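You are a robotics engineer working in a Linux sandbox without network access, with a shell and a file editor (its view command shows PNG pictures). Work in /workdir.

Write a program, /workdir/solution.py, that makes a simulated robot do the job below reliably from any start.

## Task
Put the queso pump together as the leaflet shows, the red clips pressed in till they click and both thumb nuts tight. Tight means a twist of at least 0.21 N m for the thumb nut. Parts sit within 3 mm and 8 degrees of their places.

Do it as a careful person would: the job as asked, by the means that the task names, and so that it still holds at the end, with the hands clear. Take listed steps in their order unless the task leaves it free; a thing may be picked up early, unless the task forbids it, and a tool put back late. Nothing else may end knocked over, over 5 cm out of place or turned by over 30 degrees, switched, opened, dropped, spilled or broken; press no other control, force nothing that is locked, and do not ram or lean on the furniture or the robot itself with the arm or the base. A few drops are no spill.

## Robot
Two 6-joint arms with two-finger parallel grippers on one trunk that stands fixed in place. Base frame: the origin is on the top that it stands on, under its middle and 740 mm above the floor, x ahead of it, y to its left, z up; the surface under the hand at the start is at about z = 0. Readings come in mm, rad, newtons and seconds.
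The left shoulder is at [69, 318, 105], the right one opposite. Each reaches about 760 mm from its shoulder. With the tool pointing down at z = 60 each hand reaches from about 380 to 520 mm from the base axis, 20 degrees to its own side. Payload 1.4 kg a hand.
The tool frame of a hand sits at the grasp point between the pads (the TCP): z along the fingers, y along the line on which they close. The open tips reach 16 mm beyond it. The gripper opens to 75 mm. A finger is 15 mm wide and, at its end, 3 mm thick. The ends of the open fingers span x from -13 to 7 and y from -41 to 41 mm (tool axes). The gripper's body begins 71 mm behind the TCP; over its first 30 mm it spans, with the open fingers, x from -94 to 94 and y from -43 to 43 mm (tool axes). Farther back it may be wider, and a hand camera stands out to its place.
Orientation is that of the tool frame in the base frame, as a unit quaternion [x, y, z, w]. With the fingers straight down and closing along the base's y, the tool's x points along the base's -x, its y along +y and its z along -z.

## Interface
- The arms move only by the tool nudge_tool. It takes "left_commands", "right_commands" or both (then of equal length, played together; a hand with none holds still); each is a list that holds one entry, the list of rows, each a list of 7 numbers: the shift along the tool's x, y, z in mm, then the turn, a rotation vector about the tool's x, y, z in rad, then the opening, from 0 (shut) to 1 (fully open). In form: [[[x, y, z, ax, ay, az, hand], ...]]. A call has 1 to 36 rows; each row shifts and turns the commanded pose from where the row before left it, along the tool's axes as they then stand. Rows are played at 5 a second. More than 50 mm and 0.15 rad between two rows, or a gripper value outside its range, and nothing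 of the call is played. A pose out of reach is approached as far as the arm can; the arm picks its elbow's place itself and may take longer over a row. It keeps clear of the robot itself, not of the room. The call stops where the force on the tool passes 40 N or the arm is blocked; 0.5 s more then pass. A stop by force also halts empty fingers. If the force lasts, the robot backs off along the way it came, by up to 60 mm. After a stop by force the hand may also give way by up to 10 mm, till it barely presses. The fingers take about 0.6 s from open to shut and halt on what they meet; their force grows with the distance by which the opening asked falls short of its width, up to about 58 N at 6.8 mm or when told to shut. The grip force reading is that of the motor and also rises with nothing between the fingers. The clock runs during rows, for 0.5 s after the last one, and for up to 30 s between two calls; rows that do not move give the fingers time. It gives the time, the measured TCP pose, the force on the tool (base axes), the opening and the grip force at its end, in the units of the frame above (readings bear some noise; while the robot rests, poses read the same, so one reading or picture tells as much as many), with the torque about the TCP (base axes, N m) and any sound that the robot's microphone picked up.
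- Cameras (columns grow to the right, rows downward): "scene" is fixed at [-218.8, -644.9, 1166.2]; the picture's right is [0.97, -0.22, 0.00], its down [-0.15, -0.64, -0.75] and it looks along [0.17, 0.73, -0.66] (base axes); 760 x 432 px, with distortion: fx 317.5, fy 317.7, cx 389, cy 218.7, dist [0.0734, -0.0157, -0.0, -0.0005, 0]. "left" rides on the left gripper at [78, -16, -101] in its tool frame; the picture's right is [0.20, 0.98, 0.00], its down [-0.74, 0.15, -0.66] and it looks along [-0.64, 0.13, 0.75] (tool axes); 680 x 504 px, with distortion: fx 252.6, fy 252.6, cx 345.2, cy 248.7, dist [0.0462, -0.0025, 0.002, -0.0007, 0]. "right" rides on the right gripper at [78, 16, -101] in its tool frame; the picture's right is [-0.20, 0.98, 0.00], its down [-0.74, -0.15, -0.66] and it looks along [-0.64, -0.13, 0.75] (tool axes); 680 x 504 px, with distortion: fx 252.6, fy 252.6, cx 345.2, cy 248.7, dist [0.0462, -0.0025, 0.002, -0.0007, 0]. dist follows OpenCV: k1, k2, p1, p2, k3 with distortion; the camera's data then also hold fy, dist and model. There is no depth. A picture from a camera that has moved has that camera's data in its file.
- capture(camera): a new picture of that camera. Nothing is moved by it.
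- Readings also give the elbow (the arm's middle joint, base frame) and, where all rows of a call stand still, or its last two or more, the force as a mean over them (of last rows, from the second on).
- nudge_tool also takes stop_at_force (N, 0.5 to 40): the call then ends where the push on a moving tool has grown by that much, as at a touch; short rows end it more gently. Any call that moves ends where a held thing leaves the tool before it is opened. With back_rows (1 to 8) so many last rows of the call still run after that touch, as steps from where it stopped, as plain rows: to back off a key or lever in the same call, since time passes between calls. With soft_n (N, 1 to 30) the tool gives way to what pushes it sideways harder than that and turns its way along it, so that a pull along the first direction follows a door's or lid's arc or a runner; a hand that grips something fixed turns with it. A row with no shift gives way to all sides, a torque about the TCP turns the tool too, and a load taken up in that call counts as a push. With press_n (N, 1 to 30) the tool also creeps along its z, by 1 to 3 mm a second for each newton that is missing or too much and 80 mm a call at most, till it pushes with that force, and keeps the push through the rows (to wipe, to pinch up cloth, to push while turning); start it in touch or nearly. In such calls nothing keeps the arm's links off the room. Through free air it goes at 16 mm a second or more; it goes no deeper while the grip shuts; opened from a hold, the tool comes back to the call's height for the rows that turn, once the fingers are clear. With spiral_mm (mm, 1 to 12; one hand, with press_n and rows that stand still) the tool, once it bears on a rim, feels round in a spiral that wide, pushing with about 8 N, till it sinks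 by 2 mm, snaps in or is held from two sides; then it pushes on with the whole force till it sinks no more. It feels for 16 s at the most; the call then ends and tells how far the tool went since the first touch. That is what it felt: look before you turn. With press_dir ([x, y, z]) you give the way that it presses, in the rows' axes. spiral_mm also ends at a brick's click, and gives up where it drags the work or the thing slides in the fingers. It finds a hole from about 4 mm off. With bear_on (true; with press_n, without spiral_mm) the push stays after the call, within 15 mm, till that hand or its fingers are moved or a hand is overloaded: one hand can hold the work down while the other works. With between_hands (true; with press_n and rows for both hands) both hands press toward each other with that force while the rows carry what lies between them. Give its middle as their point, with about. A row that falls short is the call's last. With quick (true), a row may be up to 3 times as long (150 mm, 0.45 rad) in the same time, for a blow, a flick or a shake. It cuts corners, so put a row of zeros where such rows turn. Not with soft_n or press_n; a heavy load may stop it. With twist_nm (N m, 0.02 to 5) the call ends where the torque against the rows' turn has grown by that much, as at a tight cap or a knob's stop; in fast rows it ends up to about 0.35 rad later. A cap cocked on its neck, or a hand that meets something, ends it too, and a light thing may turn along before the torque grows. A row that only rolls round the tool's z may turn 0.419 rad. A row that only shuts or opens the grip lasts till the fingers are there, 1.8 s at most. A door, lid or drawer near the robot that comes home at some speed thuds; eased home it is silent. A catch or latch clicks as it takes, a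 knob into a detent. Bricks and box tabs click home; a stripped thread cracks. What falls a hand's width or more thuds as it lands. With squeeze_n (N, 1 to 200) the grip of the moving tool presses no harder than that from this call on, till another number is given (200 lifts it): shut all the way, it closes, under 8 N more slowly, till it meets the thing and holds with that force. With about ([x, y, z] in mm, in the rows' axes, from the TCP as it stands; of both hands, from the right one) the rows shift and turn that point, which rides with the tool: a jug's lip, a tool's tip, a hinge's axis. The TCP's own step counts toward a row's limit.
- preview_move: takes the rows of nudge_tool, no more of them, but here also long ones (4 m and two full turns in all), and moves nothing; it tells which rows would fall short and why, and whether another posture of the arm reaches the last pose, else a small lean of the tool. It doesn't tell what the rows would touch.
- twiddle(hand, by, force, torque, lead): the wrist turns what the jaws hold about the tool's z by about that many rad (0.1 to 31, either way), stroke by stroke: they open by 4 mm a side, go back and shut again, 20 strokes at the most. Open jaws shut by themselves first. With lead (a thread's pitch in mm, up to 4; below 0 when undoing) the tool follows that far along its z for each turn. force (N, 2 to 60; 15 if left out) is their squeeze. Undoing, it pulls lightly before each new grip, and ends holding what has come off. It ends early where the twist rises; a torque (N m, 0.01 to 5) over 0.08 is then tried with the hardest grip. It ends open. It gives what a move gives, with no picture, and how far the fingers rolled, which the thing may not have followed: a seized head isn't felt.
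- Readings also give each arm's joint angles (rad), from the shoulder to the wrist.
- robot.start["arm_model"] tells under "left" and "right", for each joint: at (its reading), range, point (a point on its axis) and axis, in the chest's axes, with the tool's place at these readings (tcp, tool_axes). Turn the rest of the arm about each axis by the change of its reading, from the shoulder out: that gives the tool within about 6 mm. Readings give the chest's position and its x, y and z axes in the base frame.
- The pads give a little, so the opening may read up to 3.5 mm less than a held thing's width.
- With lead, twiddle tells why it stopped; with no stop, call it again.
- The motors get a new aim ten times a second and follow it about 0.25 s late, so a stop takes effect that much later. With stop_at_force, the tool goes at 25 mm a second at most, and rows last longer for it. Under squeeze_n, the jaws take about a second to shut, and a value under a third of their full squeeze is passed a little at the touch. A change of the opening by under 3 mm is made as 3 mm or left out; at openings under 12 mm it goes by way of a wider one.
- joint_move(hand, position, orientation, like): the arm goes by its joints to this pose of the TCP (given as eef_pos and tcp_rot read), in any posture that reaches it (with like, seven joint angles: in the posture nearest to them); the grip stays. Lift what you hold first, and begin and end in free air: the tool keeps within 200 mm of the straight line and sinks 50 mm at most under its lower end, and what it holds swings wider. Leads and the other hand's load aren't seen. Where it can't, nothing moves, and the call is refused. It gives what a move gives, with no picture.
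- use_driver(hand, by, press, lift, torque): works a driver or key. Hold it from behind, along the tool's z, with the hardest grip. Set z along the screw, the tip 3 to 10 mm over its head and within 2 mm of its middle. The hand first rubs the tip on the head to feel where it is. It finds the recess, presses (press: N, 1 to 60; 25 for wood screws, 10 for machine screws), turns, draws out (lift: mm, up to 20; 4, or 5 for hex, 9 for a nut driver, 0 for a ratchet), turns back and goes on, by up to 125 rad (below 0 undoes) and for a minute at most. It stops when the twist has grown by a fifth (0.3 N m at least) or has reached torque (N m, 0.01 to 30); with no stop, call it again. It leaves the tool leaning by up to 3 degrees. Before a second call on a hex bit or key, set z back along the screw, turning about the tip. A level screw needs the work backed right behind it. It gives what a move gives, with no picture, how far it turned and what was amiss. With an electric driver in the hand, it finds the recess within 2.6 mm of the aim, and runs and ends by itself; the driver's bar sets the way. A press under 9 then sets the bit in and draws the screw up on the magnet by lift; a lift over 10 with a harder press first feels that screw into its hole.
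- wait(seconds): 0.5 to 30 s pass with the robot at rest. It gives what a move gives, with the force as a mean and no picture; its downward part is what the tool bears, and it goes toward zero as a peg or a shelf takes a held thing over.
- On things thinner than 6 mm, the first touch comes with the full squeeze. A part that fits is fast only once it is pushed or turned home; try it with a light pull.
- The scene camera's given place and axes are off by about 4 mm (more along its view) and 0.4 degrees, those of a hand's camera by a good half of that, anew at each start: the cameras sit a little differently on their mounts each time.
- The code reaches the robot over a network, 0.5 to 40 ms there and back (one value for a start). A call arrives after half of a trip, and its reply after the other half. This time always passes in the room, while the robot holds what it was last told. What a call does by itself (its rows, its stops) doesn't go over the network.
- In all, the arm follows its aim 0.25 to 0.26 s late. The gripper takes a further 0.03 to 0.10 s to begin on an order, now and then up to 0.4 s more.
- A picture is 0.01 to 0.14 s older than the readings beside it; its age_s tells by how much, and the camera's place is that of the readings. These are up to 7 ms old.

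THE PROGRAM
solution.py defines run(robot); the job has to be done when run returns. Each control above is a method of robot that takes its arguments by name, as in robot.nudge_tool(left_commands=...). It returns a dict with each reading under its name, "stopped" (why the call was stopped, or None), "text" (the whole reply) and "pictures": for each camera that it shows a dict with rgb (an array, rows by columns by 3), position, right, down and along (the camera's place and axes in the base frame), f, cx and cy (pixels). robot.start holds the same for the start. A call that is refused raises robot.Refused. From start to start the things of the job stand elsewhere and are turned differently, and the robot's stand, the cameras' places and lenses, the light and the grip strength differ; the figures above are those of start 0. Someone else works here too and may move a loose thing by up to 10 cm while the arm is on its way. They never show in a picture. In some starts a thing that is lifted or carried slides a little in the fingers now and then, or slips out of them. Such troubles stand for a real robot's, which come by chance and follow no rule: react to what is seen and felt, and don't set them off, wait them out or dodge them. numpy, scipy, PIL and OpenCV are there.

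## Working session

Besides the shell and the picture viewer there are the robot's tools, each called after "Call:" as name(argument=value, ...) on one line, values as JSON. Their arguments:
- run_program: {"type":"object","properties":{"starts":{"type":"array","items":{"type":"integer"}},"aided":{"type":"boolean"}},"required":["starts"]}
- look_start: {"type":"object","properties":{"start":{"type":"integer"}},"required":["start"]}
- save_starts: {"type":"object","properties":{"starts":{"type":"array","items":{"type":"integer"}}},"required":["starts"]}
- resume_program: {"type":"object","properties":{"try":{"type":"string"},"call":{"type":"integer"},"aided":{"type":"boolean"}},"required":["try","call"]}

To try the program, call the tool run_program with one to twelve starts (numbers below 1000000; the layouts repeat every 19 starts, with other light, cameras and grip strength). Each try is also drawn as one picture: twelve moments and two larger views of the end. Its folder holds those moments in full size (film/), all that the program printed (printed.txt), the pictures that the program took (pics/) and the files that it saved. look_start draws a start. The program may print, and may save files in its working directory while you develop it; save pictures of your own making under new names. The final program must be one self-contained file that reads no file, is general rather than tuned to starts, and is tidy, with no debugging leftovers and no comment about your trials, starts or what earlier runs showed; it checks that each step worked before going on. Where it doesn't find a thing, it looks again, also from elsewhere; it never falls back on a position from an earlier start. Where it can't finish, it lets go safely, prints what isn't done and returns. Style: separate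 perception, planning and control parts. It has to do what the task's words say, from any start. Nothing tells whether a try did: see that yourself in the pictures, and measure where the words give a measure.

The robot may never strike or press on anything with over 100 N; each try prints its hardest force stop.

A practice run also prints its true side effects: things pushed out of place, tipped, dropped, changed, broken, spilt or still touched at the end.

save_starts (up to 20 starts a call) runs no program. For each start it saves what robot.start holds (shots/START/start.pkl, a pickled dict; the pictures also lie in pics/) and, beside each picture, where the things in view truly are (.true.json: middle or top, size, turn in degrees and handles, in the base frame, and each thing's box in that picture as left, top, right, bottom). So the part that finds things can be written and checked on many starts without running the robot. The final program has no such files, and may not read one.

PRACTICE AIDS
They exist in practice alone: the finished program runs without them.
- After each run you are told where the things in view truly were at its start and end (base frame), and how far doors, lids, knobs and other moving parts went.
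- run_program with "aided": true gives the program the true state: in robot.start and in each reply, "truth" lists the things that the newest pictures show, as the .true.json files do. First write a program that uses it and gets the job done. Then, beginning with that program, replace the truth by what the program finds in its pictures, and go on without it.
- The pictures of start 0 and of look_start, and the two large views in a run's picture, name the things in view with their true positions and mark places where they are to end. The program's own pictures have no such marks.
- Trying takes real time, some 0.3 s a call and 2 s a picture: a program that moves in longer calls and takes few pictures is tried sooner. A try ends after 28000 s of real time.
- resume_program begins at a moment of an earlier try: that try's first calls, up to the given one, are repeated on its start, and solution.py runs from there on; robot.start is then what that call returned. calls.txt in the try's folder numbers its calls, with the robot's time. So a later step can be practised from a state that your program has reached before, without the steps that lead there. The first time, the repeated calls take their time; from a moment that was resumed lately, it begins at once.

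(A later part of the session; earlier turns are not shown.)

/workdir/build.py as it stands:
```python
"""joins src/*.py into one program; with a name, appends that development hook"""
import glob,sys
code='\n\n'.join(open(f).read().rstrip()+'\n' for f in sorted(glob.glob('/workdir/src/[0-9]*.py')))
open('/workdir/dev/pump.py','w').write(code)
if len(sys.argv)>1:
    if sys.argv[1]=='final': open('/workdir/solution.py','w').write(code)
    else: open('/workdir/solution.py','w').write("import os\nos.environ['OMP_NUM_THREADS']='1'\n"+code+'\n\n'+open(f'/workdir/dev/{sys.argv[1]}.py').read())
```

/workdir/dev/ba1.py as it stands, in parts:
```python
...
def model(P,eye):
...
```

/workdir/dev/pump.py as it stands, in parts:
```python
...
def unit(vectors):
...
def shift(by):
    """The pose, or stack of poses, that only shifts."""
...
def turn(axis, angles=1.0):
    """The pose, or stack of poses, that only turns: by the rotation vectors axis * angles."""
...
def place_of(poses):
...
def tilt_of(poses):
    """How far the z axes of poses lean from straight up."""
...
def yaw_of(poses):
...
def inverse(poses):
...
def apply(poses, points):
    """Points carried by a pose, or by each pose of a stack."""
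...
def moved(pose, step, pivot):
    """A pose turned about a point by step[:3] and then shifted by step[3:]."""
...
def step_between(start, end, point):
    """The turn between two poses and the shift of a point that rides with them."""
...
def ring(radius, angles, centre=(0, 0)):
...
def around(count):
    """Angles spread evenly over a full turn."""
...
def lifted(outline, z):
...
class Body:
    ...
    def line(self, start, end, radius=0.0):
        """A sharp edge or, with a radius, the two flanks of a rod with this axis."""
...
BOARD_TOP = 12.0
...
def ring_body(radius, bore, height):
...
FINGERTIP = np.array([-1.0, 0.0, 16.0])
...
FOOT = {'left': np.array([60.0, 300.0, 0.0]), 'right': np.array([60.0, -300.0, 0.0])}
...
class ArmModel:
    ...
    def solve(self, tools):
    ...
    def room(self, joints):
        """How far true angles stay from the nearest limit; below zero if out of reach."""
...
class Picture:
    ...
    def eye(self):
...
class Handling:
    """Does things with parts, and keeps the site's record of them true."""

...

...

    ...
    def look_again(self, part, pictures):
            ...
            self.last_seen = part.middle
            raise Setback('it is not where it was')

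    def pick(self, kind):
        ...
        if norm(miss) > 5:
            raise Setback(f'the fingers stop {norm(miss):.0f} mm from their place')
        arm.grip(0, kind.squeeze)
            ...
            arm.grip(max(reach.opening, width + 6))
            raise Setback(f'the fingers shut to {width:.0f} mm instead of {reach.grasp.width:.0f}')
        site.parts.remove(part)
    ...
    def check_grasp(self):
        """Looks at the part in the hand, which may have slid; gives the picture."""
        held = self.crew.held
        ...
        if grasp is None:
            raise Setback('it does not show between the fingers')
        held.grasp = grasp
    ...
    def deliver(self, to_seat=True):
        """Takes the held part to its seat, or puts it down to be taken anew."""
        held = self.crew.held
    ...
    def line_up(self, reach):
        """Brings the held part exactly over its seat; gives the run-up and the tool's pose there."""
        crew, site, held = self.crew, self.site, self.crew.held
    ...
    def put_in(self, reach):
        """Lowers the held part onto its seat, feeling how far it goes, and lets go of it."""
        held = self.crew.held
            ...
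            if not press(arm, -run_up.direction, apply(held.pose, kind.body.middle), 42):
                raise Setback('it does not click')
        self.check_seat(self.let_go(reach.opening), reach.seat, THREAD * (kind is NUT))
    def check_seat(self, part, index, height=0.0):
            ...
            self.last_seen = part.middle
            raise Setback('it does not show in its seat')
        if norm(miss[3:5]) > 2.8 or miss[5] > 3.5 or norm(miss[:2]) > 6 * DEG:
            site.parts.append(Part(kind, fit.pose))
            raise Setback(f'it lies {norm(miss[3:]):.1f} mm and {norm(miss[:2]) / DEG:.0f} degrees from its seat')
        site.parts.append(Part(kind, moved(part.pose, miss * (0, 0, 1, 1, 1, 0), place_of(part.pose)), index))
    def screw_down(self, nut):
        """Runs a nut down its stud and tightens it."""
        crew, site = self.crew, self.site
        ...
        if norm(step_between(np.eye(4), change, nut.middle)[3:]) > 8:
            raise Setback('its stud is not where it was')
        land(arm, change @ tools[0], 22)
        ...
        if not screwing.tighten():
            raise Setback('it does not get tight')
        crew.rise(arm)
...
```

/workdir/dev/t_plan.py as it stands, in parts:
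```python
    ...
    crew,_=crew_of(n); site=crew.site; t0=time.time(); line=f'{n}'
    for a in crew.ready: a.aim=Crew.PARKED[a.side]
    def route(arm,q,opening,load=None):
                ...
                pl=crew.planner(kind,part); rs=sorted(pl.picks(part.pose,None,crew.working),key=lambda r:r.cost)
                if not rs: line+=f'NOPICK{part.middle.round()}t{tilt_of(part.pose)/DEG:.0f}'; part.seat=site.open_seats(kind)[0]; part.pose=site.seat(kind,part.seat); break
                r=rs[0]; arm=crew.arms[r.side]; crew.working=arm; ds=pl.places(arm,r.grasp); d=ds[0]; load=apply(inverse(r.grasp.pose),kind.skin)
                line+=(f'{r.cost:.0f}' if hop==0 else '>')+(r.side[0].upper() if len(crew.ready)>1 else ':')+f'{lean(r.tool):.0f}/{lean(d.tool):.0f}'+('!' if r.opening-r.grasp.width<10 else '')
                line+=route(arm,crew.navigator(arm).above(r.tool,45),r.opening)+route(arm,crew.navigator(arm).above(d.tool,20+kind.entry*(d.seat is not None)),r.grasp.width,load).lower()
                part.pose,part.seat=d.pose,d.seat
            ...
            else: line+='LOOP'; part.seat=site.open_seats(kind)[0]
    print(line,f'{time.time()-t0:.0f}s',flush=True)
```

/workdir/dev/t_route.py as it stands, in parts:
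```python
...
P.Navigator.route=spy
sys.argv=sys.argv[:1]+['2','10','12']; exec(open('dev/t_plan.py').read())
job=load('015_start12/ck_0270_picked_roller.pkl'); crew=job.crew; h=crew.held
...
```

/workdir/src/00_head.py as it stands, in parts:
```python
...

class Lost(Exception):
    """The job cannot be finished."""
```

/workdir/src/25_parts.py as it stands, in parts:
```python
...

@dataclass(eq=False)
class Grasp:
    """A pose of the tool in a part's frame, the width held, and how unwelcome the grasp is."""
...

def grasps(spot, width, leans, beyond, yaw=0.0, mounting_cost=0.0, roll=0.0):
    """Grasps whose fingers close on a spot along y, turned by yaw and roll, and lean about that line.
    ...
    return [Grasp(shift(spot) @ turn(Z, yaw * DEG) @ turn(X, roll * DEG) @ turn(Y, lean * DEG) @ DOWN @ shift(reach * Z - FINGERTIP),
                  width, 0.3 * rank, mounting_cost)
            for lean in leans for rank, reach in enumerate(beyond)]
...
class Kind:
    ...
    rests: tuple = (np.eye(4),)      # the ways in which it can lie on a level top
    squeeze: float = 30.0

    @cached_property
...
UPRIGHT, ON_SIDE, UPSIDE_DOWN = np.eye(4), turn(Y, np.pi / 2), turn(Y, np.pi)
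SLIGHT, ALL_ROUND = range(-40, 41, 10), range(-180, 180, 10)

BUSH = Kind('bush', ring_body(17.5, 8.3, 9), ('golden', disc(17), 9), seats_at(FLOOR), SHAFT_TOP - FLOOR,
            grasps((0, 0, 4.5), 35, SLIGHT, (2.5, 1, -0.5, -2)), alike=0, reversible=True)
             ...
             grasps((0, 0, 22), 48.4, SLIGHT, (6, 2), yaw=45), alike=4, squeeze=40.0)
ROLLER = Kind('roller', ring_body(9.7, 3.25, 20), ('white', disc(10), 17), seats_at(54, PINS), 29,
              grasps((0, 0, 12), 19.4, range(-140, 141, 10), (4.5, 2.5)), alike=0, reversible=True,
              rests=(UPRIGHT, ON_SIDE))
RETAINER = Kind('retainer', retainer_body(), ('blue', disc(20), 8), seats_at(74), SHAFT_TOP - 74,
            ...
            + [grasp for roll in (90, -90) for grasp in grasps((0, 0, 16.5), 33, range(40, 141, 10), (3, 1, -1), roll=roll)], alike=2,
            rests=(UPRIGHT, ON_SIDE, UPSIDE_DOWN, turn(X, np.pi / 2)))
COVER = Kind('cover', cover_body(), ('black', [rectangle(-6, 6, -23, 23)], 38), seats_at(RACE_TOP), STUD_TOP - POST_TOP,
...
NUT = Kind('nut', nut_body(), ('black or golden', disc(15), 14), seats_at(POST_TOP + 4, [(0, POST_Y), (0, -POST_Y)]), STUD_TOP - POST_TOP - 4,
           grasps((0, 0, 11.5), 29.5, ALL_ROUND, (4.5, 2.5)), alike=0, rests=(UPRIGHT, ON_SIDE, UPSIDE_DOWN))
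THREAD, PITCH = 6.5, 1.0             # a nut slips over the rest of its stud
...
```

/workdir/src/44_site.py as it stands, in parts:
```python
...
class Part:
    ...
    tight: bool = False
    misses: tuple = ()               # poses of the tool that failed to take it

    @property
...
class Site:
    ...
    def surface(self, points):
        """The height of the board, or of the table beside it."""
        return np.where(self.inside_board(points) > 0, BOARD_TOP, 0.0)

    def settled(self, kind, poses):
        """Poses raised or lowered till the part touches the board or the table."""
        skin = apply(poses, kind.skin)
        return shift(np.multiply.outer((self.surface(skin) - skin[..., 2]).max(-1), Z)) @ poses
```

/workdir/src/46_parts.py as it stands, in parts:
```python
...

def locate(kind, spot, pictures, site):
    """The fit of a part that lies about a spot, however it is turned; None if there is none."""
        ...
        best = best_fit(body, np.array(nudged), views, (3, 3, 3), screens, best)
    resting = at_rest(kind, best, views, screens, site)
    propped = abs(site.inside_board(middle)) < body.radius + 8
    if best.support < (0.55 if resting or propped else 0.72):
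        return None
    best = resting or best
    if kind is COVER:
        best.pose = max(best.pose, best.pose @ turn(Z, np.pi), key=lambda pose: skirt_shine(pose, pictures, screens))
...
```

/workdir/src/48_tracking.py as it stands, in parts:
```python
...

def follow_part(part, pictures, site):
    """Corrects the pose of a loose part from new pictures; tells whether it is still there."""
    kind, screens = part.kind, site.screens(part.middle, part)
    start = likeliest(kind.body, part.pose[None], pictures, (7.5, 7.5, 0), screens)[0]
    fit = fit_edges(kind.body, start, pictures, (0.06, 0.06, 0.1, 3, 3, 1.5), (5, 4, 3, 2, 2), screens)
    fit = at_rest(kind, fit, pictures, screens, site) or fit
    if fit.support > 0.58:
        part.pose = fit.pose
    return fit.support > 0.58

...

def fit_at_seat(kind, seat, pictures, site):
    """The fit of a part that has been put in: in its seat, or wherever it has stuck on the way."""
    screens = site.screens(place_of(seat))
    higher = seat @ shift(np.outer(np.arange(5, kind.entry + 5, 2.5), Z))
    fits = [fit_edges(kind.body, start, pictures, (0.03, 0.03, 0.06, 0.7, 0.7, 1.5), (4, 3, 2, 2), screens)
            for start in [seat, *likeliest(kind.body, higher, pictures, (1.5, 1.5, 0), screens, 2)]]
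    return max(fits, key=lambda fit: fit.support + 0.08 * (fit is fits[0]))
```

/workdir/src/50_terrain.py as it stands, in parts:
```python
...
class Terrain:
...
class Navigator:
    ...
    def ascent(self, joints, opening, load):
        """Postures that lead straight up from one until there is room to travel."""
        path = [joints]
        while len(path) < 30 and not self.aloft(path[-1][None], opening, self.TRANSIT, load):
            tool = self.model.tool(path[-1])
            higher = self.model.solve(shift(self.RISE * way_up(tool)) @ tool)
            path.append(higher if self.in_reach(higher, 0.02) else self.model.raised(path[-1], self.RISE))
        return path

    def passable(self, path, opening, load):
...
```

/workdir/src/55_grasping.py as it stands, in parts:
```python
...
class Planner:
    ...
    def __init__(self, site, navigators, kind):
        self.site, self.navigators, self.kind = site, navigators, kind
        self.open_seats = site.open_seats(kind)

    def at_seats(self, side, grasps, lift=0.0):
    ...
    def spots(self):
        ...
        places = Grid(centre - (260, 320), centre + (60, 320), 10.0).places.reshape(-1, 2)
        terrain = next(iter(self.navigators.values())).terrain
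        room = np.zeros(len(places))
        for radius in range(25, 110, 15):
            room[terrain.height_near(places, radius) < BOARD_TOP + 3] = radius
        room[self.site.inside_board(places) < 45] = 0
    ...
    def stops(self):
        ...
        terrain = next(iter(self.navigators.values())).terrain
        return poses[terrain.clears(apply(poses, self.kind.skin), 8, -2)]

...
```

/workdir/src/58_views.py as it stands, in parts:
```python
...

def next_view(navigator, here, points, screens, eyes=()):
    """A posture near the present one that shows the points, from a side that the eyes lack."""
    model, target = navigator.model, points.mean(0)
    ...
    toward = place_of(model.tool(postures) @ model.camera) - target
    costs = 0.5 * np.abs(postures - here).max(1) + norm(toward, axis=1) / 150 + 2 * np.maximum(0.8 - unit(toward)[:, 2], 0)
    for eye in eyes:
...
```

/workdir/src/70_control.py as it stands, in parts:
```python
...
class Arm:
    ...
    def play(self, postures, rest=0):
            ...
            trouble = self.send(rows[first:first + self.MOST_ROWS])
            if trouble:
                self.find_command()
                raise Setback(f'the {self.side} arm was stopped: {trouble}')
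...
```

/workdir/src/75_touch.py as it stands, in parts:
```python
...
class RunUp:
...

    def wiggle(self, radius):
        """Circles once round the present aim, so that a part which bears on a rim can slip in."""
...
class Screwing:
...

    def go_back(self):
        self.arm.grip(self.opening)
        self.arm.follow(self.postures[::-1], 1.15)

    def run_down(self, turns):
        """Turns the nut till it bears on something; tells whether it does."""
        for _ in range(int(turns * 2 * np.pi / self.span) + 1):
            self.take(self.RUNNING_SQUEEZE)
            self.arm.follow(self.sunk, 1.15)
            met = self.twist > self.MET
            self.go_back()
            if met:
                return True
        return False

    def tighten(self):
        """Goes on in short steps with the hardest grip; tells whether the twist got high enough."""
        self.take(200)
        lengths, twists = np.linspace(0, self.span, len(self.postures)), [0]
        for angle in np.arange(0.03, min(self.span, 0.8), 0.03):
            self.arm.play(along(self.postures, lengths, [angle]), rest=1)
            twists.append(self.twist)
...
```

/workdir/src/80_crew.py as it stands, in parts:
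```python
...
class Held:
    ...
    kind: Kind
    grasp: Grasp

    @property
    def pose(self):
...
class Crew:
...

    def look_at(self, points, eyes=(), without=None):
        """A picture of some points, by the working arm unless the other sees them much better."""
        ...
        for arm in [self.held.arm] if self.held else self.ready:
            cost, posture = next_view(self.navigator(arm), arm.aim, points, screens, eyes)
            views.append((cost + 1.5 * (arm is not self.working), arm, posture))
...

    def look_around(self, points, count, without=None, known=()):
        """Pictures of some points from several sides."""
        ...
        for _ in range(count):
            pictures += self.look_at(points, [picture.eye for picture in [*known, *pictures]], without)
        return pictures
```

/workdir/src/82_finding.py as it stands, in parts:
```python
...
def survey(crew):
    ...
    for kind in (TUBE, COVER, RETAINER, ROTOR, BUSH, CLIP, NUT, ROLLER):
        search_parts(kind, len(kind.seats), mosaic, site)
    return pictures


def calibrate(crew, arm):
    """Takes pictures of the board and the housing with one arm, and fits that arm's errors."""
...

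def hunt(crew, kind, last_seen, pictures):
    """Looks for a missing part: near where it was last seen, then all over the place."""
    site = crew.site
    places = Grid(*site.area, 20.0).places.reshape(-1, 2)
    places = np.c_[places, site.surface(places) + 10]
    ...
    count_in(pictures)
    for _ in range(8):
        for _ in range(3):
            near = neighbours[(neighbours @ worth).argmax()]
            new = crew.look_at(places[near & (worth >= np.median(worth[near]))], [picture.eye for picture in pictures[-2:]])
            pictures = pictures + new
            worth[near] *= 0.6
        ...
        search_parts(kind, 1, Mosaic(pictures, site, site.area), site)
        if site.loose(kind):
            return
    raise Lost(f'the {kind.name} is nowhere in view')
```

```bash
cd /workdir; cp -r src /tmp/src_015; python3 - <<'E'
import re
def sub(f,a,b,n=1):
    p='src/'+f; s=open(p).read(); assert s.count(a)>=1,(f,a); open(p,'w').write(s.replace(a,b) if n==0 else s.replace(a,b,n))
sub('00_head.py','''class Lost(''','''class Slipped(Setback):
    """The robot has felt a held thing leave the fingers."""


class Lost(''')
sub('25_parts.py','ring_body(17.5, 8.3, 9)','ring_body(17.75, 8.3, 9)')
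sub('25_parts.py','ring_body(9.7, 3.25, 20)','ring_body(9.6, 3.25, 20)')
sub('25_parts.py','''    squeeze: float = 30.0
''','''    twins: tuple = ()                # turns about its middle after which it looks much the same
    squeeze: float = 30.0
''')
sub('25_parts.py',"rests=(UPRIGHT, ON_SIDE, UPSIDE_DOWN, turn(X, np.pi / 2)))","rests=(UPRIGHT, ON_SIDE, UPSIDE_DOWN, turn(X, np.pi / 2)), twins=tuple(turn(X, around(4)[1:])))")
sub('25_parts.py',"alike=0, rests=(UPRIGHT, ON_SIDE, UPSIDE_DOWN))","alike=0, rests=(UPRIGHT, ON_SIDE, UPSIDE_DOWN),\n           twins=(UPSIDE_DOWN,))")
sub('44_site.py',"    misses: tuple = ()               # poses of the tool that failed to take it\n","    close_ups: tuple = ()            # pictures that show it from near by, as it now lies\n")
sub('44_site.py',"self.inside_board(points) > 0, BOARD_TOP","self.inside_board(points) > 2, BOARD_TOP")
sub('44_site.py','''    def settled(self, kind, poses):
        """Poses raised or lowered till the part touches the board or the table."""
        skin = apply(poses, kind.skin)
        return shift(np.multiply.outer((self.surface(skin) - skin[..., 2]).max(-1), Z)) @ poses''','''    def depth(self, kind, poses):
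        """How deep a part would stick in the board or the table; below zero if it floats."""
        skin = apply(poses, kind.skin)
        return (self.surface(skin) - skin[..., 2]).max(-1)

    def settled(self, kind, poses):
        """Poses raised or lowered till the part touches the board or the table."""
        return shift(np.multiply.outer(self.depth(kind, poses), Z)) @ poses''')
# perception
sub('46_parts.py','''    resting = at_rest(kind, best, views, screens, site)
    propped''','''    best = truest_twin(kind, best, views, screens)
    resting = at_rest(kind, best, views, screens, site)
    propped''')
sub('46_parts.py','''    best = resting or best
''','''    best = resting or above_ground(kind, best, views, screens, site)
''')
sub('46_parts.py','''def locate(kind''','''def above_ground(kind, fit, pictures, screens, site):
    """A fit made again, nearer to the camera, if it has the part sticking in the ground."""
    depth = site.depth(kind, fit.pose)
    if depth < 1:
        return fit
    toward = unit(np.mean([picture.eye for picture in pictures], 0) - place_of(fit.pose))
    return fit_edges(kind.body, shift(depth * toward / toward[2]) @ fit.pose, pictures, (0.06, 0.06, 0.1, 3, 3, 0.4), (4, 3, 2, 2), screens)


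def truest_twin(kind, fit, pictures, screens):
    """Of a fit and those of the turns that look much like it, the one that is borne out best."""
    about = shift(kind.body.middle)
    fits = [fit_edges(kind.body, fit.pose @ about @ twin @ inverse(about), pictures, (0.1, 0.1, 0.1, 3, 3, 3), (4, 3, 2, 2), screens)
            for twin in kind.twins]
    return max([fit] + fits, key=lambda other: other.merit)


def locate(kind''')
sub('48_tracking.py','''def follow_part(part, pictures, site):
    """Corrects the pose of a loose part from new pictures; tells whether it is still there."""''','''def follow_part(part, pictures, site, twins=False):
    """Corrects the pose of a loose part from pictures; tells whether the last one still shows it."""''')
sub('48_tracking.py','''    fit = at_rest(kind, fit, pictures, screens, site) or fit
    if fit.support > 0.58:
        part.pose = fit.pose
    return fit.support > 0.58''','''    if twins:
        fit = truest_twin(kind, fit, pictures, screens)
    fit = at_rest(kind, fit, pictures, screens, site) or above_ground(kind, fit, pictures, screens, site)
    last = fit_edges(kind.body, fit.pose, pictures[-1:], (0.03, 0.03, 0.03, 2, 2, 1), (4, 3, 2), screens)
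    there = fit.support > 0.56 and (last.support > 0.45 or last.length < 40)
    if there:
        part.pose = fit.pose
    return there''')
# routes
sub('50_terrain.py','''        """Postures that lead straight up from one until there is room to travel."""
        path = [joints]
        while len(path) < 30 and not self.aloft(path[-1][None], opening, self.TRANSIT, load):
            tool = self.model.tool(path[-1])
            higher = self.model.solve(shift(self.RISE * way_up(tool)) @ tool)
            path.append(higher if self.in_reach(higher, 0.02) else self.model.raised(path[-1], self.RISE))
        return path
''','''        """Postures that lead up from one, and aside if need be, until there is room to travel."""
        path = [joints]
        while len(path) < 25:
            if self.aloft(path[-1][None], opening, self.TRANSIT, load):
                return path
            tool = self.model.tool(path[-1])
            higher = self.model.solve(shift(self.RISE * way_up(tool)) @ tool)
            path.append(higher if self.in_reach(higher, 0.02) else self.model.raised(path[-1], self.RISE))
        for by in (20, 40, 70):
            for count in range(4, len(path), 3):
                aside = self.model.solve(shift(lifted(ring(by, around(8)), 0)) @ self.model.tool(path[count]))
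                for posture in aside[self.in_reach(aside, 0.02)]:
                    if self.aloft(np.array([posture]), opening, self.TRANSIT, load):
                        return path[:count + 1] + [posture]
        return path[:8]
''')
# views
sub('58_views.py','''def next_view(navigator, here, points, screens, eyes=()):
    """A posture near the present one that shows the points, from a side that the eyes lack."""''','''def next_view(navigator, here, points, screens, eyes=(), facing=Z):
    """A posture near the present one that shows the points on a face, from a side that the eyes lack."""''')
sub('58_views.py',"+ 2 * np.maximum(0.8 - unit(toward)[:, 2], 0)","+ 4 * np.maximum(0.75 - np.abs(unit(toward) @ facing), 0)")
sub('80_crew.py',"def look_at(self, points, eyes=(), without=None):","def look_at(self, points, eyes=(), without=None, facing=Z):")
sub('80_crew.py',"points, screens, eyes)","points, screens, eyes, facing)")
sub('80_crew.py',"def look_around(self, points, count, without=None, known=()):","def look_around(self, points, count, without=None, known=(), facing=Z):")
sub('80_crew.py',"[*known, *pictures]], without)","[*known, *pictures]], without, facing)")
sub('80_crew.py',"    grasp: Grasp\n","    grasp: Grasp\n    origin: Reach\n")
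# control
sub('70_control.py','''            if trouble:
                self.find_command()''','''            if trouble and 'left the tool' in trouble:
                self.trust_reading()
                raise Slipped('it has slipped in the fingers')
            if trouble:
                self.find_command()''')
s=open('src/75_touch.py').read(); a=s.index('    def go_back(self):'); b=s.index('    def tighten(self):')
s=s[:a]+'''    def go_back(self):
        self.arm.grip(self.opening)
        reached = norm(self.postures - self.arm.aim, axis=1).argmin()
        self.arm.follow(self.postures[reached::-1], 1.15)

    def stroke(self):
        """Turns the nut through the whole span; tells whether it has come to bear on something."""
        self.take(self.RUNNING_SQUEEZE)
        try:
            self.arm.follow(self.sunk, 1.15)
            met = self.twist > self.MET
        except Slipped:
            met = True
        self.go_back()
        return met

    def screw(self, turns):
        """Goes on for so many turns at most; tells whether the nut got tight."""
        return any(self.stroke() and self.tighten() for _ in range(int(turns * 2 * np.pi / self.span) + 1))

'''+s[b:]
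s=s.replace('''        self.arm.grip(self.opening)
        self.arm.follow(self.postures[:1], 0.6)
        return max''','''        self.go_back()
        return max''')
open('src/75_touch.py','w').write(s)
# survey
sub('82_finding.py','''        search_parts(kind, len(kind.seats), mosaic, site)
    return pictures
''','''        search_parts(kind, len(kind.seats), mosaic, site)
    for kind in STEPS:
        while len(site.loose(kind)) < len(kind.seats) and hunt(crew, kind, None, pictures, 4):
            pass
''')
sub('82_finding.py','''def hunt(crew, kind, last_seen, pictures):
    """Looks for a missing part: near where it was last seen, then all over the place."""
    site = crew.site
''','''def hunt(crew, kind, last_seen, pictures, rounds=8):
    """Looks for one more part, near where it was last seen and then all over; tells whether it is found."""
    site, known = crew.site, len(crew.site.parts)
''')
sub('82_finding.py','''    for _ in range(8):
        for _ in range(3):''','''    for _ in range(rounds):
        for _ in range(3):''')
sub('82_finding.py',"pictures = pictures + new","pictures += new")
sub('82_finding.py','''        if site.loose(kind):
            return
    raise Lost(f'the {kind.name} is nowhere in view')''','''        if len(site.parts) > known:
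            return True
    return False''')
E
cat > src/56_pushing.py <<'E'
# ----------------------------------------------------------------------------------------------
# Planning: pushing a part out of a place where no grasp reaches it
# ----------------------------------------------------------------------------------------------

@dataclass
class Push:
    """An arm's fingertips start at a pose beside a part, and move it by a shift."""
    side: str
    start: np.ndarray
    shift: np.ndarray

    OPENING = 6.0
    RUN_UP = 15.0

    @property
    def tools(self):
        return shift(np.outer(np.linspace(0, 1, 7), self.shift + self.RUN_UP * unit(self.shift))) @ self.start


def pushes(planner, part, beside):
    """Ways to push a part, those that leave it easiest to take first.

    The planner's terrain lacks the part; the navigators in beside have it in theirs.
    """
    shifts = clear_shifts(planner, part)
    yaws = np.array([0, -30, 30, 45] if part.kind.alike else [0]) * DEG
    ends = np.array([moved(part.pose, np.r_[yaw * Z, by], part.middle) for by in shifts for yaw in yaws]).reshape(-1, 4, 4)
    ends = planner.site.settled(part.kind, ends)
    costs = np.min([Reaches(navigator, part.kind, ends, part.kind.grasps, 25, 40 * DEG).by_pose(0)
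                    for navigator in planner.navigators.values()], axis=0)
    costs = np.minimum(costs, 6).reshape(-1, len(yaws)).mean(1) + np.abs(norm(shifts, axis=1) - 50) / 100
    for index in np.argsort(costs):
        for side, navigator in planner.navigators.items():
            push = push_by(navigator, beside[side], part, shifts[index])
            if push:
                yield push


def clear_shifts(planner, part):
    """The shifts by which a part can slide without meeting anything or climbing the board's edge."""
    site, terrain, shifts = planner.site, planner.terrain, []
    for way in lifted(ring(1, yaw_of(site.board) + around(12)), 0):
        for length in (25, 50, 80, 110):
            poses = shift(np.outer(np.linspace(0, length, 12), way)) @ part.pose
            depths, skin = site.depth(part.kind, poses), apply(poses[2:], part.kind.skin)
            if np.diff(depths).max() < 2.5 and terrain.height_near(skin, 4).max() < max(BOARD_TOP + 2, skin[..., 2].min() + 2):
                shifts.append(length * way)
    return np.reshape(shifts, (-1, 3))


def push_by(navigator, beside, part, by):
    """The most upright push with which an arm can shift a part like this; None if there is none."""
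    way, skin = unit(by), apply(part.pose, part.kind.skin)
    in_line = skin[np.abs((skin - part.middle) @ np.cross(Z, way)) < 9]
    tip = part.middle + (((in_line - part.middle) @ way).min() - Push.RUN_UP) * way
    tip[2] = navigator.terrain.height_near(tip + np.outer(np.linspace(0, norm(by) + Push.RUN_UP, 20), way), 10).max() + 3
    if tip[2] > in_line[:, 2].max() - 6:
        return None
    for gap in (4, 2):
        for lean in np.arange(0, 46, 15) * DEG:
            turns = (turn(Z, around(12 if lean else 1))[:, None] @ turn(Y, lean) @ turn(Z, around(24)) @ DOWN).reshape(-1, 4, 4)
            options = [Push(navigator.model.side, start, by) for start in shift(tip + 6 * np.sin(lean) * Z) @ turns @ shift(-FINGERTIP)]
            tools = np.array([push.tools for push in options]).swapaxes(0, 1)
            postures = navigator.model.solve(np.array([shift(25 * way_up(tools[0])) @ tools[0], *tools]))
            free = navigator.in_reach(postures).all(0)
            for index, station in enumerate(postures):
                free[free] = (beside if index < 2 else navigator).free(station[free], Push.OPENING, gap, 0.5)
            if free.any():
                return options[np.where(free, navigator.model.room(postures).min(0), -1).argmax()]
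    return None
E
python3 - <<'E'
def sub(f,a,b,n=1):
    p='/workdir/src/'+f; s=open(p).read(); assert s.count(a)>=1,(f,a); open(p,'w').write(s.replace(a,b) if n==0 else s.replace(a,b,n))
sub('55_grasping.py',"        self.open_seats = site.open_seats(kind)\n","        self.open_seats, self.terrain = site.open_seats(kind), next(iter(navigators.values())).terrain\n")
sub('55_grasping.py',"        terrain = next(iter(self.navigators.values())).terrain\n","",0)
sub('55_grasping.py',"room[terrain.height_near","room[self.terrain.height_near")
sub('55_grasping.py',"poses[terrain.clears","poses[self.terrain.clears")
E
cat > src/85_handling.py <<'E'
# ----------------------------------------------------------------------------------------------
# Job: taking a part, putting it down, putting it in
# ----------------------------------------------------------------------------------------------

class Handling:
    """Does things with parts, and keeps the site's record of them true."""

    HOVER = 3.5
    HARDEST = 200

    def __init__(self, crew):
        self.crew, self.site = crew, crew.site
        self.last_seen = None        # where a part was when it went missing
        self.tried = []              # poses of the tool from which nothing has come

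    def tries_like(self, tool):
        return sum(norm(step_between(other, tool, FINGERTIP) * (90, 90, 90, 1, 1, 1)) < 45 for other in self.tried)

    def first_allowed(self, reaches):
        """The cheapest reach that the robot allows; those like earlier tries count as dearer."""
        reaches = sorted(reaches, key=lambda reach: reach.cost + 1.5 * self.tries_like(reach.tool))
        return next((reach for reach in reaches[:40] if self.crew.arms[reach.side].may_reach(reach.tool)), None)

    def choose(self, parts, sides=None):
        """The part that is easiest to take and put in, and the reach for it if there is any."""
        crew = self.crew
        owners = {reach: part for part in parts for reach in crew.planner(part.kind, part).picks(part.pose, sides, crew.working)}
        reach = self.first_allowed(owners)
        return owners.get(reach, parts[0]), reach

    def lose(self, part, place):
        self.site.parts.remove(part)
        self.last_seen = place

    def look_again(self, part, pictures, twins=False):
        if not pictures or not follow_part(part, pictures, self.site, twins):
            self.lose(part, part.middle)
            raise Setback('it is not where it was')

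    def inspect(self, part):
        """Looks at a part from two sides, so as to be sure how it lies."""
        facing = part.pose[:3, 0] if part.kind is CLIP else Z
        part.close_ups = self.crew.look_around(apply(part.pose, part.kind.skin[::5]), 2, part, facing=facing)
        self.look_again(part, part.close_ups, twins=True)

    def fetch(self, kind):
        """Takes a loose part, or does what it needs first: a close look, or a push."""
        part, reach = self.choose(self.site.loose(kind))
        failures = sum(norm(apply(tool, FINGERTIP) - part.middle) < kind.body.radius + 10 for tool in self.tried)
        if not part.close_ups and (not reach or failures or kind.twins or not kind.rests_flat(part.pose)):
            self.inspect(part)
        elif not reach or (failures > 3 and not kind.large):
            self.push(part)
        else:
            self.pick(part, reach)

    def push(self, part):
        """Pushes a part to a roomier place, where it has to be looked for anew."""
        crew = self.crew
        options = pushes(crew.planner(part.kind, part), part, crew.planner(part.kind).navigators)
        push = next((push for push in options if not self.tries_like(push.start)
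                     and all(map(crew.arms[push.side].may_reach, push.tools[[0, -1]]))), None)
        if push is None:
            raise Setback('no grasp reaches it, and it cannot be pushed')
        arm = crew.arms[push.side]
        self.tried.append(push.start)
        crew.go(arm, crew.navigator(arm).above(push.start, 30), push.OPENING)
        land(arm, push.start, 25)
        self.lose(part, part.middle + push.shift)
        postures = arm.model.solve(push.tools)
        arm.follow(postures, 0.12, rest=1)
        arm.follow(postures[-2:-1], 0.2)
        crew.rise(arm)

    def pick(self, part, reach):
        """Takes a loose part, after a last look at it from just above."""
        crew, kind = self.crew, part.kind
        arm, pictures = crew.arms[reach.side], [] if kind.rests_flat(part.pose) else list(part.close_ups)
        self.tried.append(reach.tool)
        for _ in range(3):
            crew.go(arm, crew.navigator(arm).above(reach.tool, 45), reach.opening, rest=2)
            pictures.append(arm.picture())
            self.look_again(part, pictures)
            planned, (_, reach) = self.tried.pop(), self.choose([part], [arm.side])
            self.tried.append(reach.tool if reach else planned)
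            if reach is None:
                raise Setback('the grasp does not fit')
            if norm(step_between(planned, reach.tool, FINGERTIP) * (60, 60, 60, 1, 1, 1)) < 16:
                break
        else:
            crew.go(arm, crew.navigator(arm).above(reach.tool, 45), reach.opening)
        arm.opening, part.close_ups = reach.opening, ()
        miss = land(arm, reach.tool, 25)
        if norm(miss) > 5:
            raise Setback(f'the fingers stop {norm(miss):.0f} mm from their place')
        arm.grip(0, kind.squeeze)
        width = arm.width
        if not -5.5 < width - reach.grasp.width < 3:
            arm.grip(max(reach.opening, width + 6))
            raise Setback(f'the fingers shut to {width:.0f} mm instead of {reach.grasp.width:.0f}')
        self.site.parts.remove(part)
        self.tried.pop()
        crew.held = Held(arm, kind, first_held(reach, kind, arm.picture()), replace(reach, seat=None, lift=1.5))
        crew.rise(arm)

    def check_grasp(self):
        """Looks at the part in the hand, which may have slid; gives the picture."""
        held = self.crew.held
        picture = held.arm.picture()
        grasp = follow_held(held.kind, held.grasp, picture)
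        if grasp is None:
            raise Setback('it does not show between the fingers')
        held.grasp = grasp
        return picture

    def deliver(self, to_seat=True):
        """Takes the held part to its seat, or puts it down to be taken anew."""
        held = self.crew.held
        if to_seat:
            self.check_grasp()
        reach = self.first_allowed(self.crew.planner(held.kind).places(held.arm, held.grasp, to_seat)) or held.origin
        self.tried.append(reach.tool)
        if reach.seat is None:
            self.put_down(reach)
        else:
            self.put_in(reach)
        self.tried.pop()

    def let_go(self, opening):
        held = self.crew.held
        part = Part(held.kind, held.pose)
        held.arm.grip(max(opening, held.arm.width + 6))
        self.crew.held = None
        self.site.parts.append(part)
        self.crew.rise(held.arm)
        return part

    def put_down(self, reach):
        crew, held = self.crew, self.crew.held
        crew.go(held.arm, crew.navigator(held.arm).above(reach.tool, 20), rest=2)
        held.grasp = follow_held(held.kind, held.grasp, held.arm.picture()) or held.grasp
        tool = shift((reach.lift - 0.5) * Z) @ reach.pose @ held.grasp.pose
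        held.arm.follow(line_of(held.arm, tool, Z, (15, 10, 5, 0)), 0.1, rest=1)
        self.let_go(reach.opening).pose = reach.pose

    def line_up(self, reach):
        """Brings the held part exactly over its seat; gives the run-up and the tool's pose there."""
        crew, site, held = self.crew, self.site, self.crew.held
        kind, arm = held.kind, held.arm
        up = site.housing[:3, 2]
        raised = shift((kind.entry + self.HOVER) * up)
        tool = raised @ reach.tool
        run_up = RunUp(arm, tool, up)
        crew.go(arm, run_up.start(tool))
        for _ in range(4):
            run_up.to(tool)
            picture = self.check_grasp()
            in_hand = [(kind.body, held.pose)]
            back = register(picture, site, in_hand)
            if kind is ROLLER:
                follow_rotor([picture], site, in_hand)
            wanted = kind.nearest_alike(raised @ back @ site.seat(kind, reach.seat), held.pose)
            tool = wanted @ held.grasp.pose
            miss = step_between(wanted, held.pose, kind.lowest(wanted))
            if norm(miss[3:]) > 15 or norm(miss[:3]) > 12 * DEG:
                raise Setback('it is no longer in line with its seat')
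            if norm(miss[3:5]) < 0.8 and norm(miss[:3]) * kind.body.radius < 1.0 and abs(miss[5]) < 1.5:
                break
        return run_up, tool

    def put_in(self, reach):
        """Lowers the held part onto its seat, feeling how far it goes, and lets go of it."""
        held = self.crew.held
        kind, arm = held.kind, held.arm
        run_up, tool = self.line_up(reach)
        way = kind.entry - (THREAD if kind is NUT else reach.lift)
        arm.sounds = ''
        left = way - run_up.insert(tool, self.HOVER, way)
        if left > (min(10, way - 12) if kind in (BUSH, ROTOR, ROLLER) else 2.5):
            raise Setback(f'it sticks {left:.0f} mm above its seat')
        if kind is CLIP:
            arm.grip(0, self.HARDEST)
            if not press(arm, -run_up.direction, apply(held.pose, kind.body.middle), 42):
                raise Setback('it does not click')
        self.check_seat(self.let_go(reach.opening), reach.seat, THREAD * (kind is NUT))

    def look_at_seat(self, part, index, height=0.0):
        """Looks from several sides at a part that has been put in; gives its fit and its miss."""
        site, kind = self.site, part.kind
        part.seat, pictures = index, []
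        part.pose = kind.nearest_alike(site.seat(kind, index) @ shift(height * Z), part.pose)
        for _ in range(2):
            skin = apply(part.pose, kind.skin)
            top = skin[skin[:, 2] > part.middle[2]]
            for picture in self.crew.look_around(top[::1 + len(top) // 30], 2, part, pictures):
                register(picture, site)
                pictures.append(picture)
            fit = fit_at_seat(part, pictures, site)
            miss = step_between(part.pose, fit.pose, kind.body.middle)
            seated = fit.support > 0.4 and norm(miss[3:5]) < 2.8 and miss[5] < 3.0 and norm(miss[:2]) < 6 * DEG
            if seated:
                break
        return seated, fit, miss

    def check_seat(self, part, index, height=0.0):
        """Notes a part as put in if it sits in its seat, or at a height over it."""
        seated, fit, miss = self.look_at_seat(part, index, height)
        if seated:
            part.pose = moved(part.pose, miss * (0, 0, 1, 1, 1, 0), place_of(part.pose))
        elif fit.support > 0.4:
            part.pose, part.seat = fit.pose, None
            raise Setback(f'it lies {norm(miss[3:]):.1f} mm and {norm(miss[:2]) / DEG:.0f} degrees from its seat')
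        else:
            self.lose(part, part.middle)
            raise Setback('it does not show in its seat')

    def screw_down(self, nut):
        """Runs a nut down its stud and tightens it."""
        crew, site = self.crew, self.site
        side, opening, tools = crew.planner(NUT, nut).stroke(site.seat(NUT, nut.seat), crew.working)
        arm, planned = crew.arms[side], site.housing
        crew.go(arm, crew.navigator(arm).above(tools[0], 30), opening, rest=2)
        change = register(arm.picture(), site) @ site.housing @ inverse(planned)
        if norm(step_between(np.eye(4), change, nut.middle)[3:]) > 8:
            raise Setback('its stud is not where it was')
        land(arm, change @ tools[0], 22)
        tight = Screwing(arm, change @ tools, opening, site.seat(NUT, nut.seat)).screw(THREAD / PITCH + 3)
        crew.rise(arm)
        if not tight:
            self.check_seat(nut, nut.seat, THREAD)
            raise Setback('it does not get tight')
        if not self.look_at_seat(nut, nut.seat)[0]:
            raise Setback('it is tight, but does not show on the cover')
        nut.tight = True
E
cat > src/90_job.py <<'E'
# ----------------------------------------------------------------------------------------------
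# Job: the leaflet's steps
# ----------------------------------------------------------------------------------------------

class Job:
    """Goes through the steps in their order, and tries a step again after a setback."""

    MOST_MOVES = 45
    MOST_SETBACKS = 16

    def __init__(self, crew):
        self.crew, self.site, self.handling = crew, crew.site, Handling(crew)

    def assemble(self):
        for kind in STEPS:
            while self.left_to_do(kind):
                self.advance(kind)

    def left_to_do(self, kind):
        slack = [part for part in self.site.parts if part.kind is NUT is kind and part.seat is not None and not part.tight]
        return len(self.site.open_seats(kind)) * (1 + (kind is NUT)) + len(slack)

    def advance(self, kind):
        """Gets one more part into its seat, or one more nut tight."""
        before, setbacks, in_this_grasp, astray = self.left_to_do(kind), 0, 0, False
        self.handling.tried = []
        for _ in range(self.MOST_MOVES):
            try:
                if astray:
                    find_housing_again(self.crew)
                astray = False
                self.next_move(kind, to_seat=in_this_grasp < 3)
            except Setback as setback:
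                print(f'{kind.name}: {setback}')
                astray = astray or isinstance(setback, Astray)
                setbacks, in_this_grasp = setbacks + 1, in_this_grasp + 1
                self.regain()
            if self.left_to_do(kind) < before and not astray:
                return
            if setbacks > self.MOST_SETBACKS:
                break
            in_this_grasp *= self.crew.held is not None
        raise Lost(f'the {kind.name} could not be put in')

    def next_move(self, kind, to_seat):
        handling = self.handling
        slack = [part for part in self.site.parts if part.kind is NUT and part.seat is not None and not part.tight]
        if slack:
            handling.screw_down(slack[0])
        elif self.crew.held:
            handling.deliver(to_seat)
        elif self.site.loose(kind) and handling.last_seen is None:
            handling.fetch(kind)
        else:
            last_seen, handling.last_seen = handling.last_seen, None
            if not hunt(self.crew, kind, last_seen, []) and not self.site.loose(kind):
                raise Lost(f'the {kind.name} is nowhere in view')

    def regain(self):
        """Gets the hand clear after a setback, and notes where a part has slipped out of it."""
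        crew, held = self.crew, self.crew.held
        try:
            if held:
                held.arm.grip(0, held.kind.squeeze)
            if held and held.arm.width < min(held.grasp.width - 7, 8):
                self.handling.last_seen, crew.held = place_of(held.pose), None
            if crew.working:
                crew.rise(crew.working)
        except Setback as setback:
            print(setback)

    def withdraw(self):
        """Puts down what is still held, and takes the hands away."""
        for _ in range(4):
            try:
                if self.crew.held:
                    self.handling.deliver(to_seat=False)
                return self.crew.park()
            except Setback as setback:
                print(setback)
                self.regain()

    def report(self):
        undone = [kind.name for kind in STEPS if self.left_to_do(kind)]
        print('not done: ' + ', '.join(undone) if undone else 'done: the pump is together and both nuts are tight')


def run(robot):
    try:
        job = Job(Crew(robot, Site(find_board(robot))))
    except Setback as setback:
        return print(f'nothing is done: {setback}')
    try:
        survey(job.crew)
        job.assemble()
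    except (Setback, Lost) as trouble:
        print(trouble)
    job.withdraw()
    job.report()
E
python3 - <<'E'
def sub(f,a,b,n=1):
    p='/workdir/src/'+f; s=open(p).read(); assert s.count(a)>=1,(f,a); open(p,'w').write(s.replace(a,b) if n==0 else s.replace(a,b,n))
sub('55_grasping.py',"@dataclass\nclass Reach:","@dataclass(eq=False)\nclass Reach:")
sub('48_tracking.py','''def fit_at_seat(kind, seat, pictures, site):
    """The fit of a part that has been put in: in its seat, or wherever it has stuck on the way."""
    screens = site.screens(place_of(seat))''','''def fit_at_seat(part, pictures, site):
    """The fit of a part that has been put in: in its seat, or wherever it has stuck on the way."""
    kind, seat, screens = part.kind, part.pose, site.screens(part.middle, part)''')
sub('75_touch.py','''    def wiggle(self, radius):''','''    def insert(self, tool, gap, way):
        """Goes down from a pose, over a gap and on into a fit; tells how far it has got into that."""
        def sunk():
            return (place_of(tool) - place_of(self.arm.tool)) @ self.direction - gap

        for depth in [depth for depth in (8, 15, 25, 35, 45) if depth < way - 1 or depth == 8] + [way + 2]:
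            if depth == 8:
                self.to(tool, gap + depth)
            else:
                self.down(tool, gap + depth)
            for radius in (3, 5, 7):
                if sunk() < min(depth - 3, way - 2.5):
                    self.wiggle(radius)
            if sunk() < depth - 6.5:
                break
        return sunk()

    def wiggle(self, radius):''')
E
python3 build.py; python3 -c "import sys; sys.path.insert(0,'dev'); import pump"
```

```text
(no output)
```

```bash
cd /workdir; python3 - <<'E'
def sub(f,a,b,n=1):
    p='/workdir/'+f; s=open(p).read(); assert s.count(a)>=1,(f,a); open(p,'w').write(s.replace(a,b) if n==0 else s.replace(a,b,n))
sub('src/90_job.py','''                    find_housing_again(self.crew)
                astray = False
                self.next_move(kind, to_seat=in_this_grasp < 3)''','''                    find_housing_again(self.crew)
                    astray = False
                else:
                    self.next_move(kind, to_seat=in_this_grasp < 3)''')
sub('src/48_tracking.py','''def fit_at_seat(part, pictures, site):''','''def fit_at_seat(part, seat, pictures, site):''')
sub('src/48_tracking.py','''    kind, seat, screens = part.kind, part.pose, site.screens(part.middle, part)
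    higher = seat @ shift(np.outer(np.arange(5, kind.entry + 5, 2.5), Z))''','''    kind, screens = part.kind, site.screens(part.middle, part)
    higher = shift(np.outer(np.arange(0, kind.entry + 5, 2.5), site.housing[:3, 2])) @ seat''')
sub('src/48_tracking.py','for start in [seat, *likeliest','for start in [part.pose, *likeliest')
sub('src/85_handling.py','''            fit = fit_at_seat(part, pictures, site)
''','''            fit = fit_at_seat(part, part.pose @ shift(-height * Z), pictures, site)
''')
sub('src/85_handling.py','''        elif not reach or (failures > 3 and not kind.large):
            self.push(part)
        else:
            self.pick(part, reach)

    def push(self, part):
        """Pushes a part to a roomier place, where it has to be looked for anew."""
        crew = self.crew
        options = pushes(crew.planner(part.kind, part), part, crew.planner(part.kind).navigators)
        push = next((push for push in options if not self.tries_like(push.start)
                     and all(map(crew.arms[push.side].may_reach, push.tools[[0, -1]]))), None)
        if push is None:
            raise Setback('no grasp reaches it, and it cannot be pushed')
        arm = crew.arms[push.side]
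''','''        elif (not reach or failures > 3) and (push := self.choose_push(part)):
            self.push(part, push)
        elif reach:
            self.pick(part, reach)
        else:
            part.close_ups = ()
            raise Setback('no grasp reaches it, and it cannot be pushed')

    def choose_push(self, part):
        crew = self.crew
        for push in pushes(crew.planner(part.kind, part), part, crew.planner(part.kind).navigators):
            if not self.tries_like(push.start) and all(map(crew.arms[push.side].may_reach, push.tools[[0, -1]])):
                return push
        return None

    def push(self, part, push):
        """Pushes a part to a roomier place, where it has to be looked for anew."""
        crew, arm = self.crew, self.crew.arms[push.side]
''')
sub('src/85_handling.py','''        side, opening, tools = crew.planner(NUT, nut).stroke(site.seat(NUT, nut.seat), crew.working)
        arm, planned = crew.arms[side], site.housing
''','''        if self.tried:
            self.check_seat(nut, nut.seat, THREAD)
        side, opening, tools = crew.planner(NUT, nut).stroke(site.seat(NUT, nut.seat), crew.working)
        arm, planned = crew.arms[side], site.housing
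        self.tried.append(tools[0])
''')
sub('src/85_handling.py','''            self.check_seat(nut, nut.seat, THREAD)
            raise Setback('it does not get tight')''','''            raise Setback('it does not get tight')''')
sub('src/56_pushing.py','''    yaws = np.array''','''    if not len(shifts):
        return
    yaws = np.array''')
sub('src/56_pushing.py',"for yaw in yaws]).reshape(-1, 4, 4)","for yaw in yaws])")
sub('src/56_pushing.py',"return np.reshape(shifts, (-1, 3))","return np.array(shifts)")
sub('dev/t_plan.py',"""                if not rs: line+=f'NOPICK{part.middle.round()}t{tilt_of(part.pose)/DEG:.0f}'; part.seat""","""                if not rs:
                    t1=time.time(); p=Handling(crew).choose_push(part)
                    if p: line+=f'PUSH{part.middle.round()}{p.shift[:2].round()}l{lean(p.start):.0f}z{apply(p.start,FINGERTIP)[2]:.0f}({time.time()-t1:.0f}s)'+route(crew.arms[p.side],crew.navigator(crew.arms[p.side]).above(p.start,30),6); part.pose=site.settled(kind,shift(p.shift)@part.pose); continue
                if not rs: line+=f'NOPICK{part.middle.round()}t{tilt_of(part.pose)/DEG:.0f}'; part.seat""")
sub('dev/t_plan.py',"    for a in crew.ready: a.aim","    for p in site.parts: p.pose=site.settled(p.kind,p.pose) if site.depth(p.kind,p.pose)>1 else p.pose\n    for a in crew.ready: a.aim")
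sub('dev/t_plan.py',"    print(line,","    print(line if len(sys.argv)<3 else str(n)+' '+' |'.join(l for l in line.split('|') if 'PUSH' in l or 'NO' in l.upper() or 'LOOP' in l),")
E
python3 build.py; export OMP_NUM_THREADS=1; (python3 dev/t_plan.py 0 1 2 3 4 5 6 8 9 10 >/tmp/a.txt 2>&1 & python3 dev/t_plan.py 7 11 12 13 14 15 16 17 18 > /tmp/b.txt 2>&1; wait); cat /tmp/a.txt /tmp/b.txt | cut -c1-300
```

```text
0  11s
1  12s
2 nut PUSH[133. 228.   9.][ 0. 50.]l15z5(1s)NOPICK[133. 278.   9.]t0 16:0/0>:40/50>:40/50>:10/10 16s
3  10s
4  14s
5  16s
6  6s
8  7s
9  8s
10 cli PUSH[140. 292.  12.][23. 44.]l30z19(1s)PUSH[163. 336.  20.][-1. 25.]l45z20(2s)>:14/20!>:40/50>:10/10 11:0/0>:40/50>:0/0  14s
7  17s
11  5s
12  15s
13 cli 10:1/0>:40/50>:10/10 PUSH[147. 349.  14.][-0. 80.]l15z17(0s)>:37/40>:0/0  9s
14 cli PUSH[193. 349.  18.][-0. 25.]l15z17(1s)>:20/20>:40/50>:0/0 1:0/0  8s
15  10s
16 rol 1L10/10 1R10/10 NOPICK[ 164. -278.   10.]t0 2L10/10  14s
17  9s
18 cli PUSH[174. 359.  18.][-25.  43.]l15z17(1s)>:0/0>:40/50>:10/10 12:35/40>:40/50>:0/0  11s
```

```bash
cd /workdir; python3 - <<'E'
def sub(f,a,b,n=1):
    p='/workdir/'+f; s=open(p).read(); assert s.count(a)>=1,(f,a); open(p,'w').write(s.replace(a,b) if n==0 else s.replace(a,b,n))
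sub('src/25_parts.py',"def grasps(spot, width, leans, beyond, yaw=0.0, mounting_cost=0.0, roll=0.0):","def grasps(spot, width, leans, beyond, yaw=0.0, roll=0.0, cost=0.0, mounting_cost=0.0):")
sub('src/25_parts.py',"width, 0.3 * rank, mounting_cost)","width, cost + 0.3 * rank, mounting_cost)")
sub('src/25_parts.py',"grasps((0, 0, 12), 19.4, range(-140, 141, 10), (4.5, 2.5)), alike=0, reversible=True,\n              rests","grasps((0, 0, 12), 19.2, range(-140, 141, 10), (4.5, 2.5)) + grasps((0, 0, 15), 19.2, STEEP, (2, 0), cost=1.5),\n              alike=0, reversible=True, rests")
sub('src/25_parts.py',"grasps((0, 0, 11.5), 29.5, ALL_ROUND, (4.5, 2.5)), alike=0, rests=(UPRIGHT, ON_SIDE, UPSIDE_DOWN),\n           twins","grasps((0, 0, 11.5), 29.5, ALL_ROUND, (4.5, 2.5)) + grasps((0, 0, 13.5), 29.5, STEEP, (2, 0), cost=1.5),\n           alike=0, rests=(UPRIGHT, ON_SIDE, UPSIDE_DOWN), twins")
sub('src/25_parts.py',"SLIGHT, ALL_ROUND = range(-40, 41, 10), range(-180, 180, 10)","SLIGHT, STEEP, ALL_ROUND = range(-40, 41, 10), range(-50, 51, 10), range(-180, 180, 10)")
sub('src/56_pushing.py',"if np.diff(depths).max() < 2.5 and terrain.height_near(skin, 4).max() < max(BOARD_TOP + 2, skin[..., 2].min() + 2):","climb = (depths - np.minimum.accumulate(depths)).max()\n            if climb < 3 and terrain.height_near(skin, 4).max() < BOARD_TOP + 2:")
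sub('src/56_pushing.py',"    for index in np.argsort(costs):","    room = np.min([norm(part.middle + shifts - foot, axis=1) for foot in (*FOOT.values(), np.zeros(3))], axis=0)\n    for index in np.argsort(costs + np.maximum(160 - room, 0) / 40):")
sub('src/56_pushing.py',"way), 10).max() + 3\n    if tip[2] > in_line[:, 2].max() - 6:","way), 8).max() + 2.5\n    if tip[2] > in_line[:, 2].max() - 5:")
E
python3 build.py; export OMP_NUM_THREADS=1; (python3 dev/t_plan.py 2 >/tmp/a.txt 2>&1 & python3 dev/t_plan.py 16 > /tmp/b.txt 2>&1; wait; python3 dev/t_plan.py 10 13 14 18 >> /tmp/b.txt ); cat /tmp/a.txt /tmp/b.txt | cut -c1-300
```

```text
2 |bus 7:3/40>:0/0 |rot 1:10/10 |rol 1:11/10 1:10/10 1:10/10 1:10/10 |ret 5:22/40 |tub 4:0/0>:0/0 |cli 10:0/0>:40/50>:0/0 10:0/0>:40/50>:0/0 |cov 1:10/10 |nut PUSH[133. 228.   9.][13. 22.]l30z5(1s)PUSH[145. 250.   9.][ 0. 25.]l15z4(1s)NOPICK[145. 275.   9.]t0 16:0/0>:40/50>:40/50>:10/10 21s
16 |bus 4L0/1 |rot 1L9/10 |rol 1L10/10 1R10/10 NOPICK[ 164. -278.   10.]t0 2L10/10 |ret 1L10/10 |tub 1L1/1 |cli 8L40/50>L10/11 11L10/10>L40/50>R0/1 |cov 1R19/20 |nut 7R51/40 2R30/20 16s
10 cli PUSH[140. 292.  12.][-2. 50.]l30z5(1s)PUSH[138. 342.  12.][-13.  21.]l15z17(1s)PUSH[124. 363.  12.][  1. -25.]l15z4(0s)NOPICK[125. 338.  12.]t77 11:0/0>:40/50>:0/0  15s
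13 cli 10:1/0>:40/50>:10/10 PUSH[147. 349.  14.][-0. 80.]l15z16(0s)>:37/40>:0/0  10s
14 cli PUSH[193. 349.  18.][-12. -22.]l30z18(1s)>:20/20>:40/50>:0/0 1:0/0  8s
18 cli PUSH[174. 359.  18.][-0. 50.]l15z17(1s)>:0/0>:40/50>:10/10 12:35/40>:40/50>:0/0  10s
```

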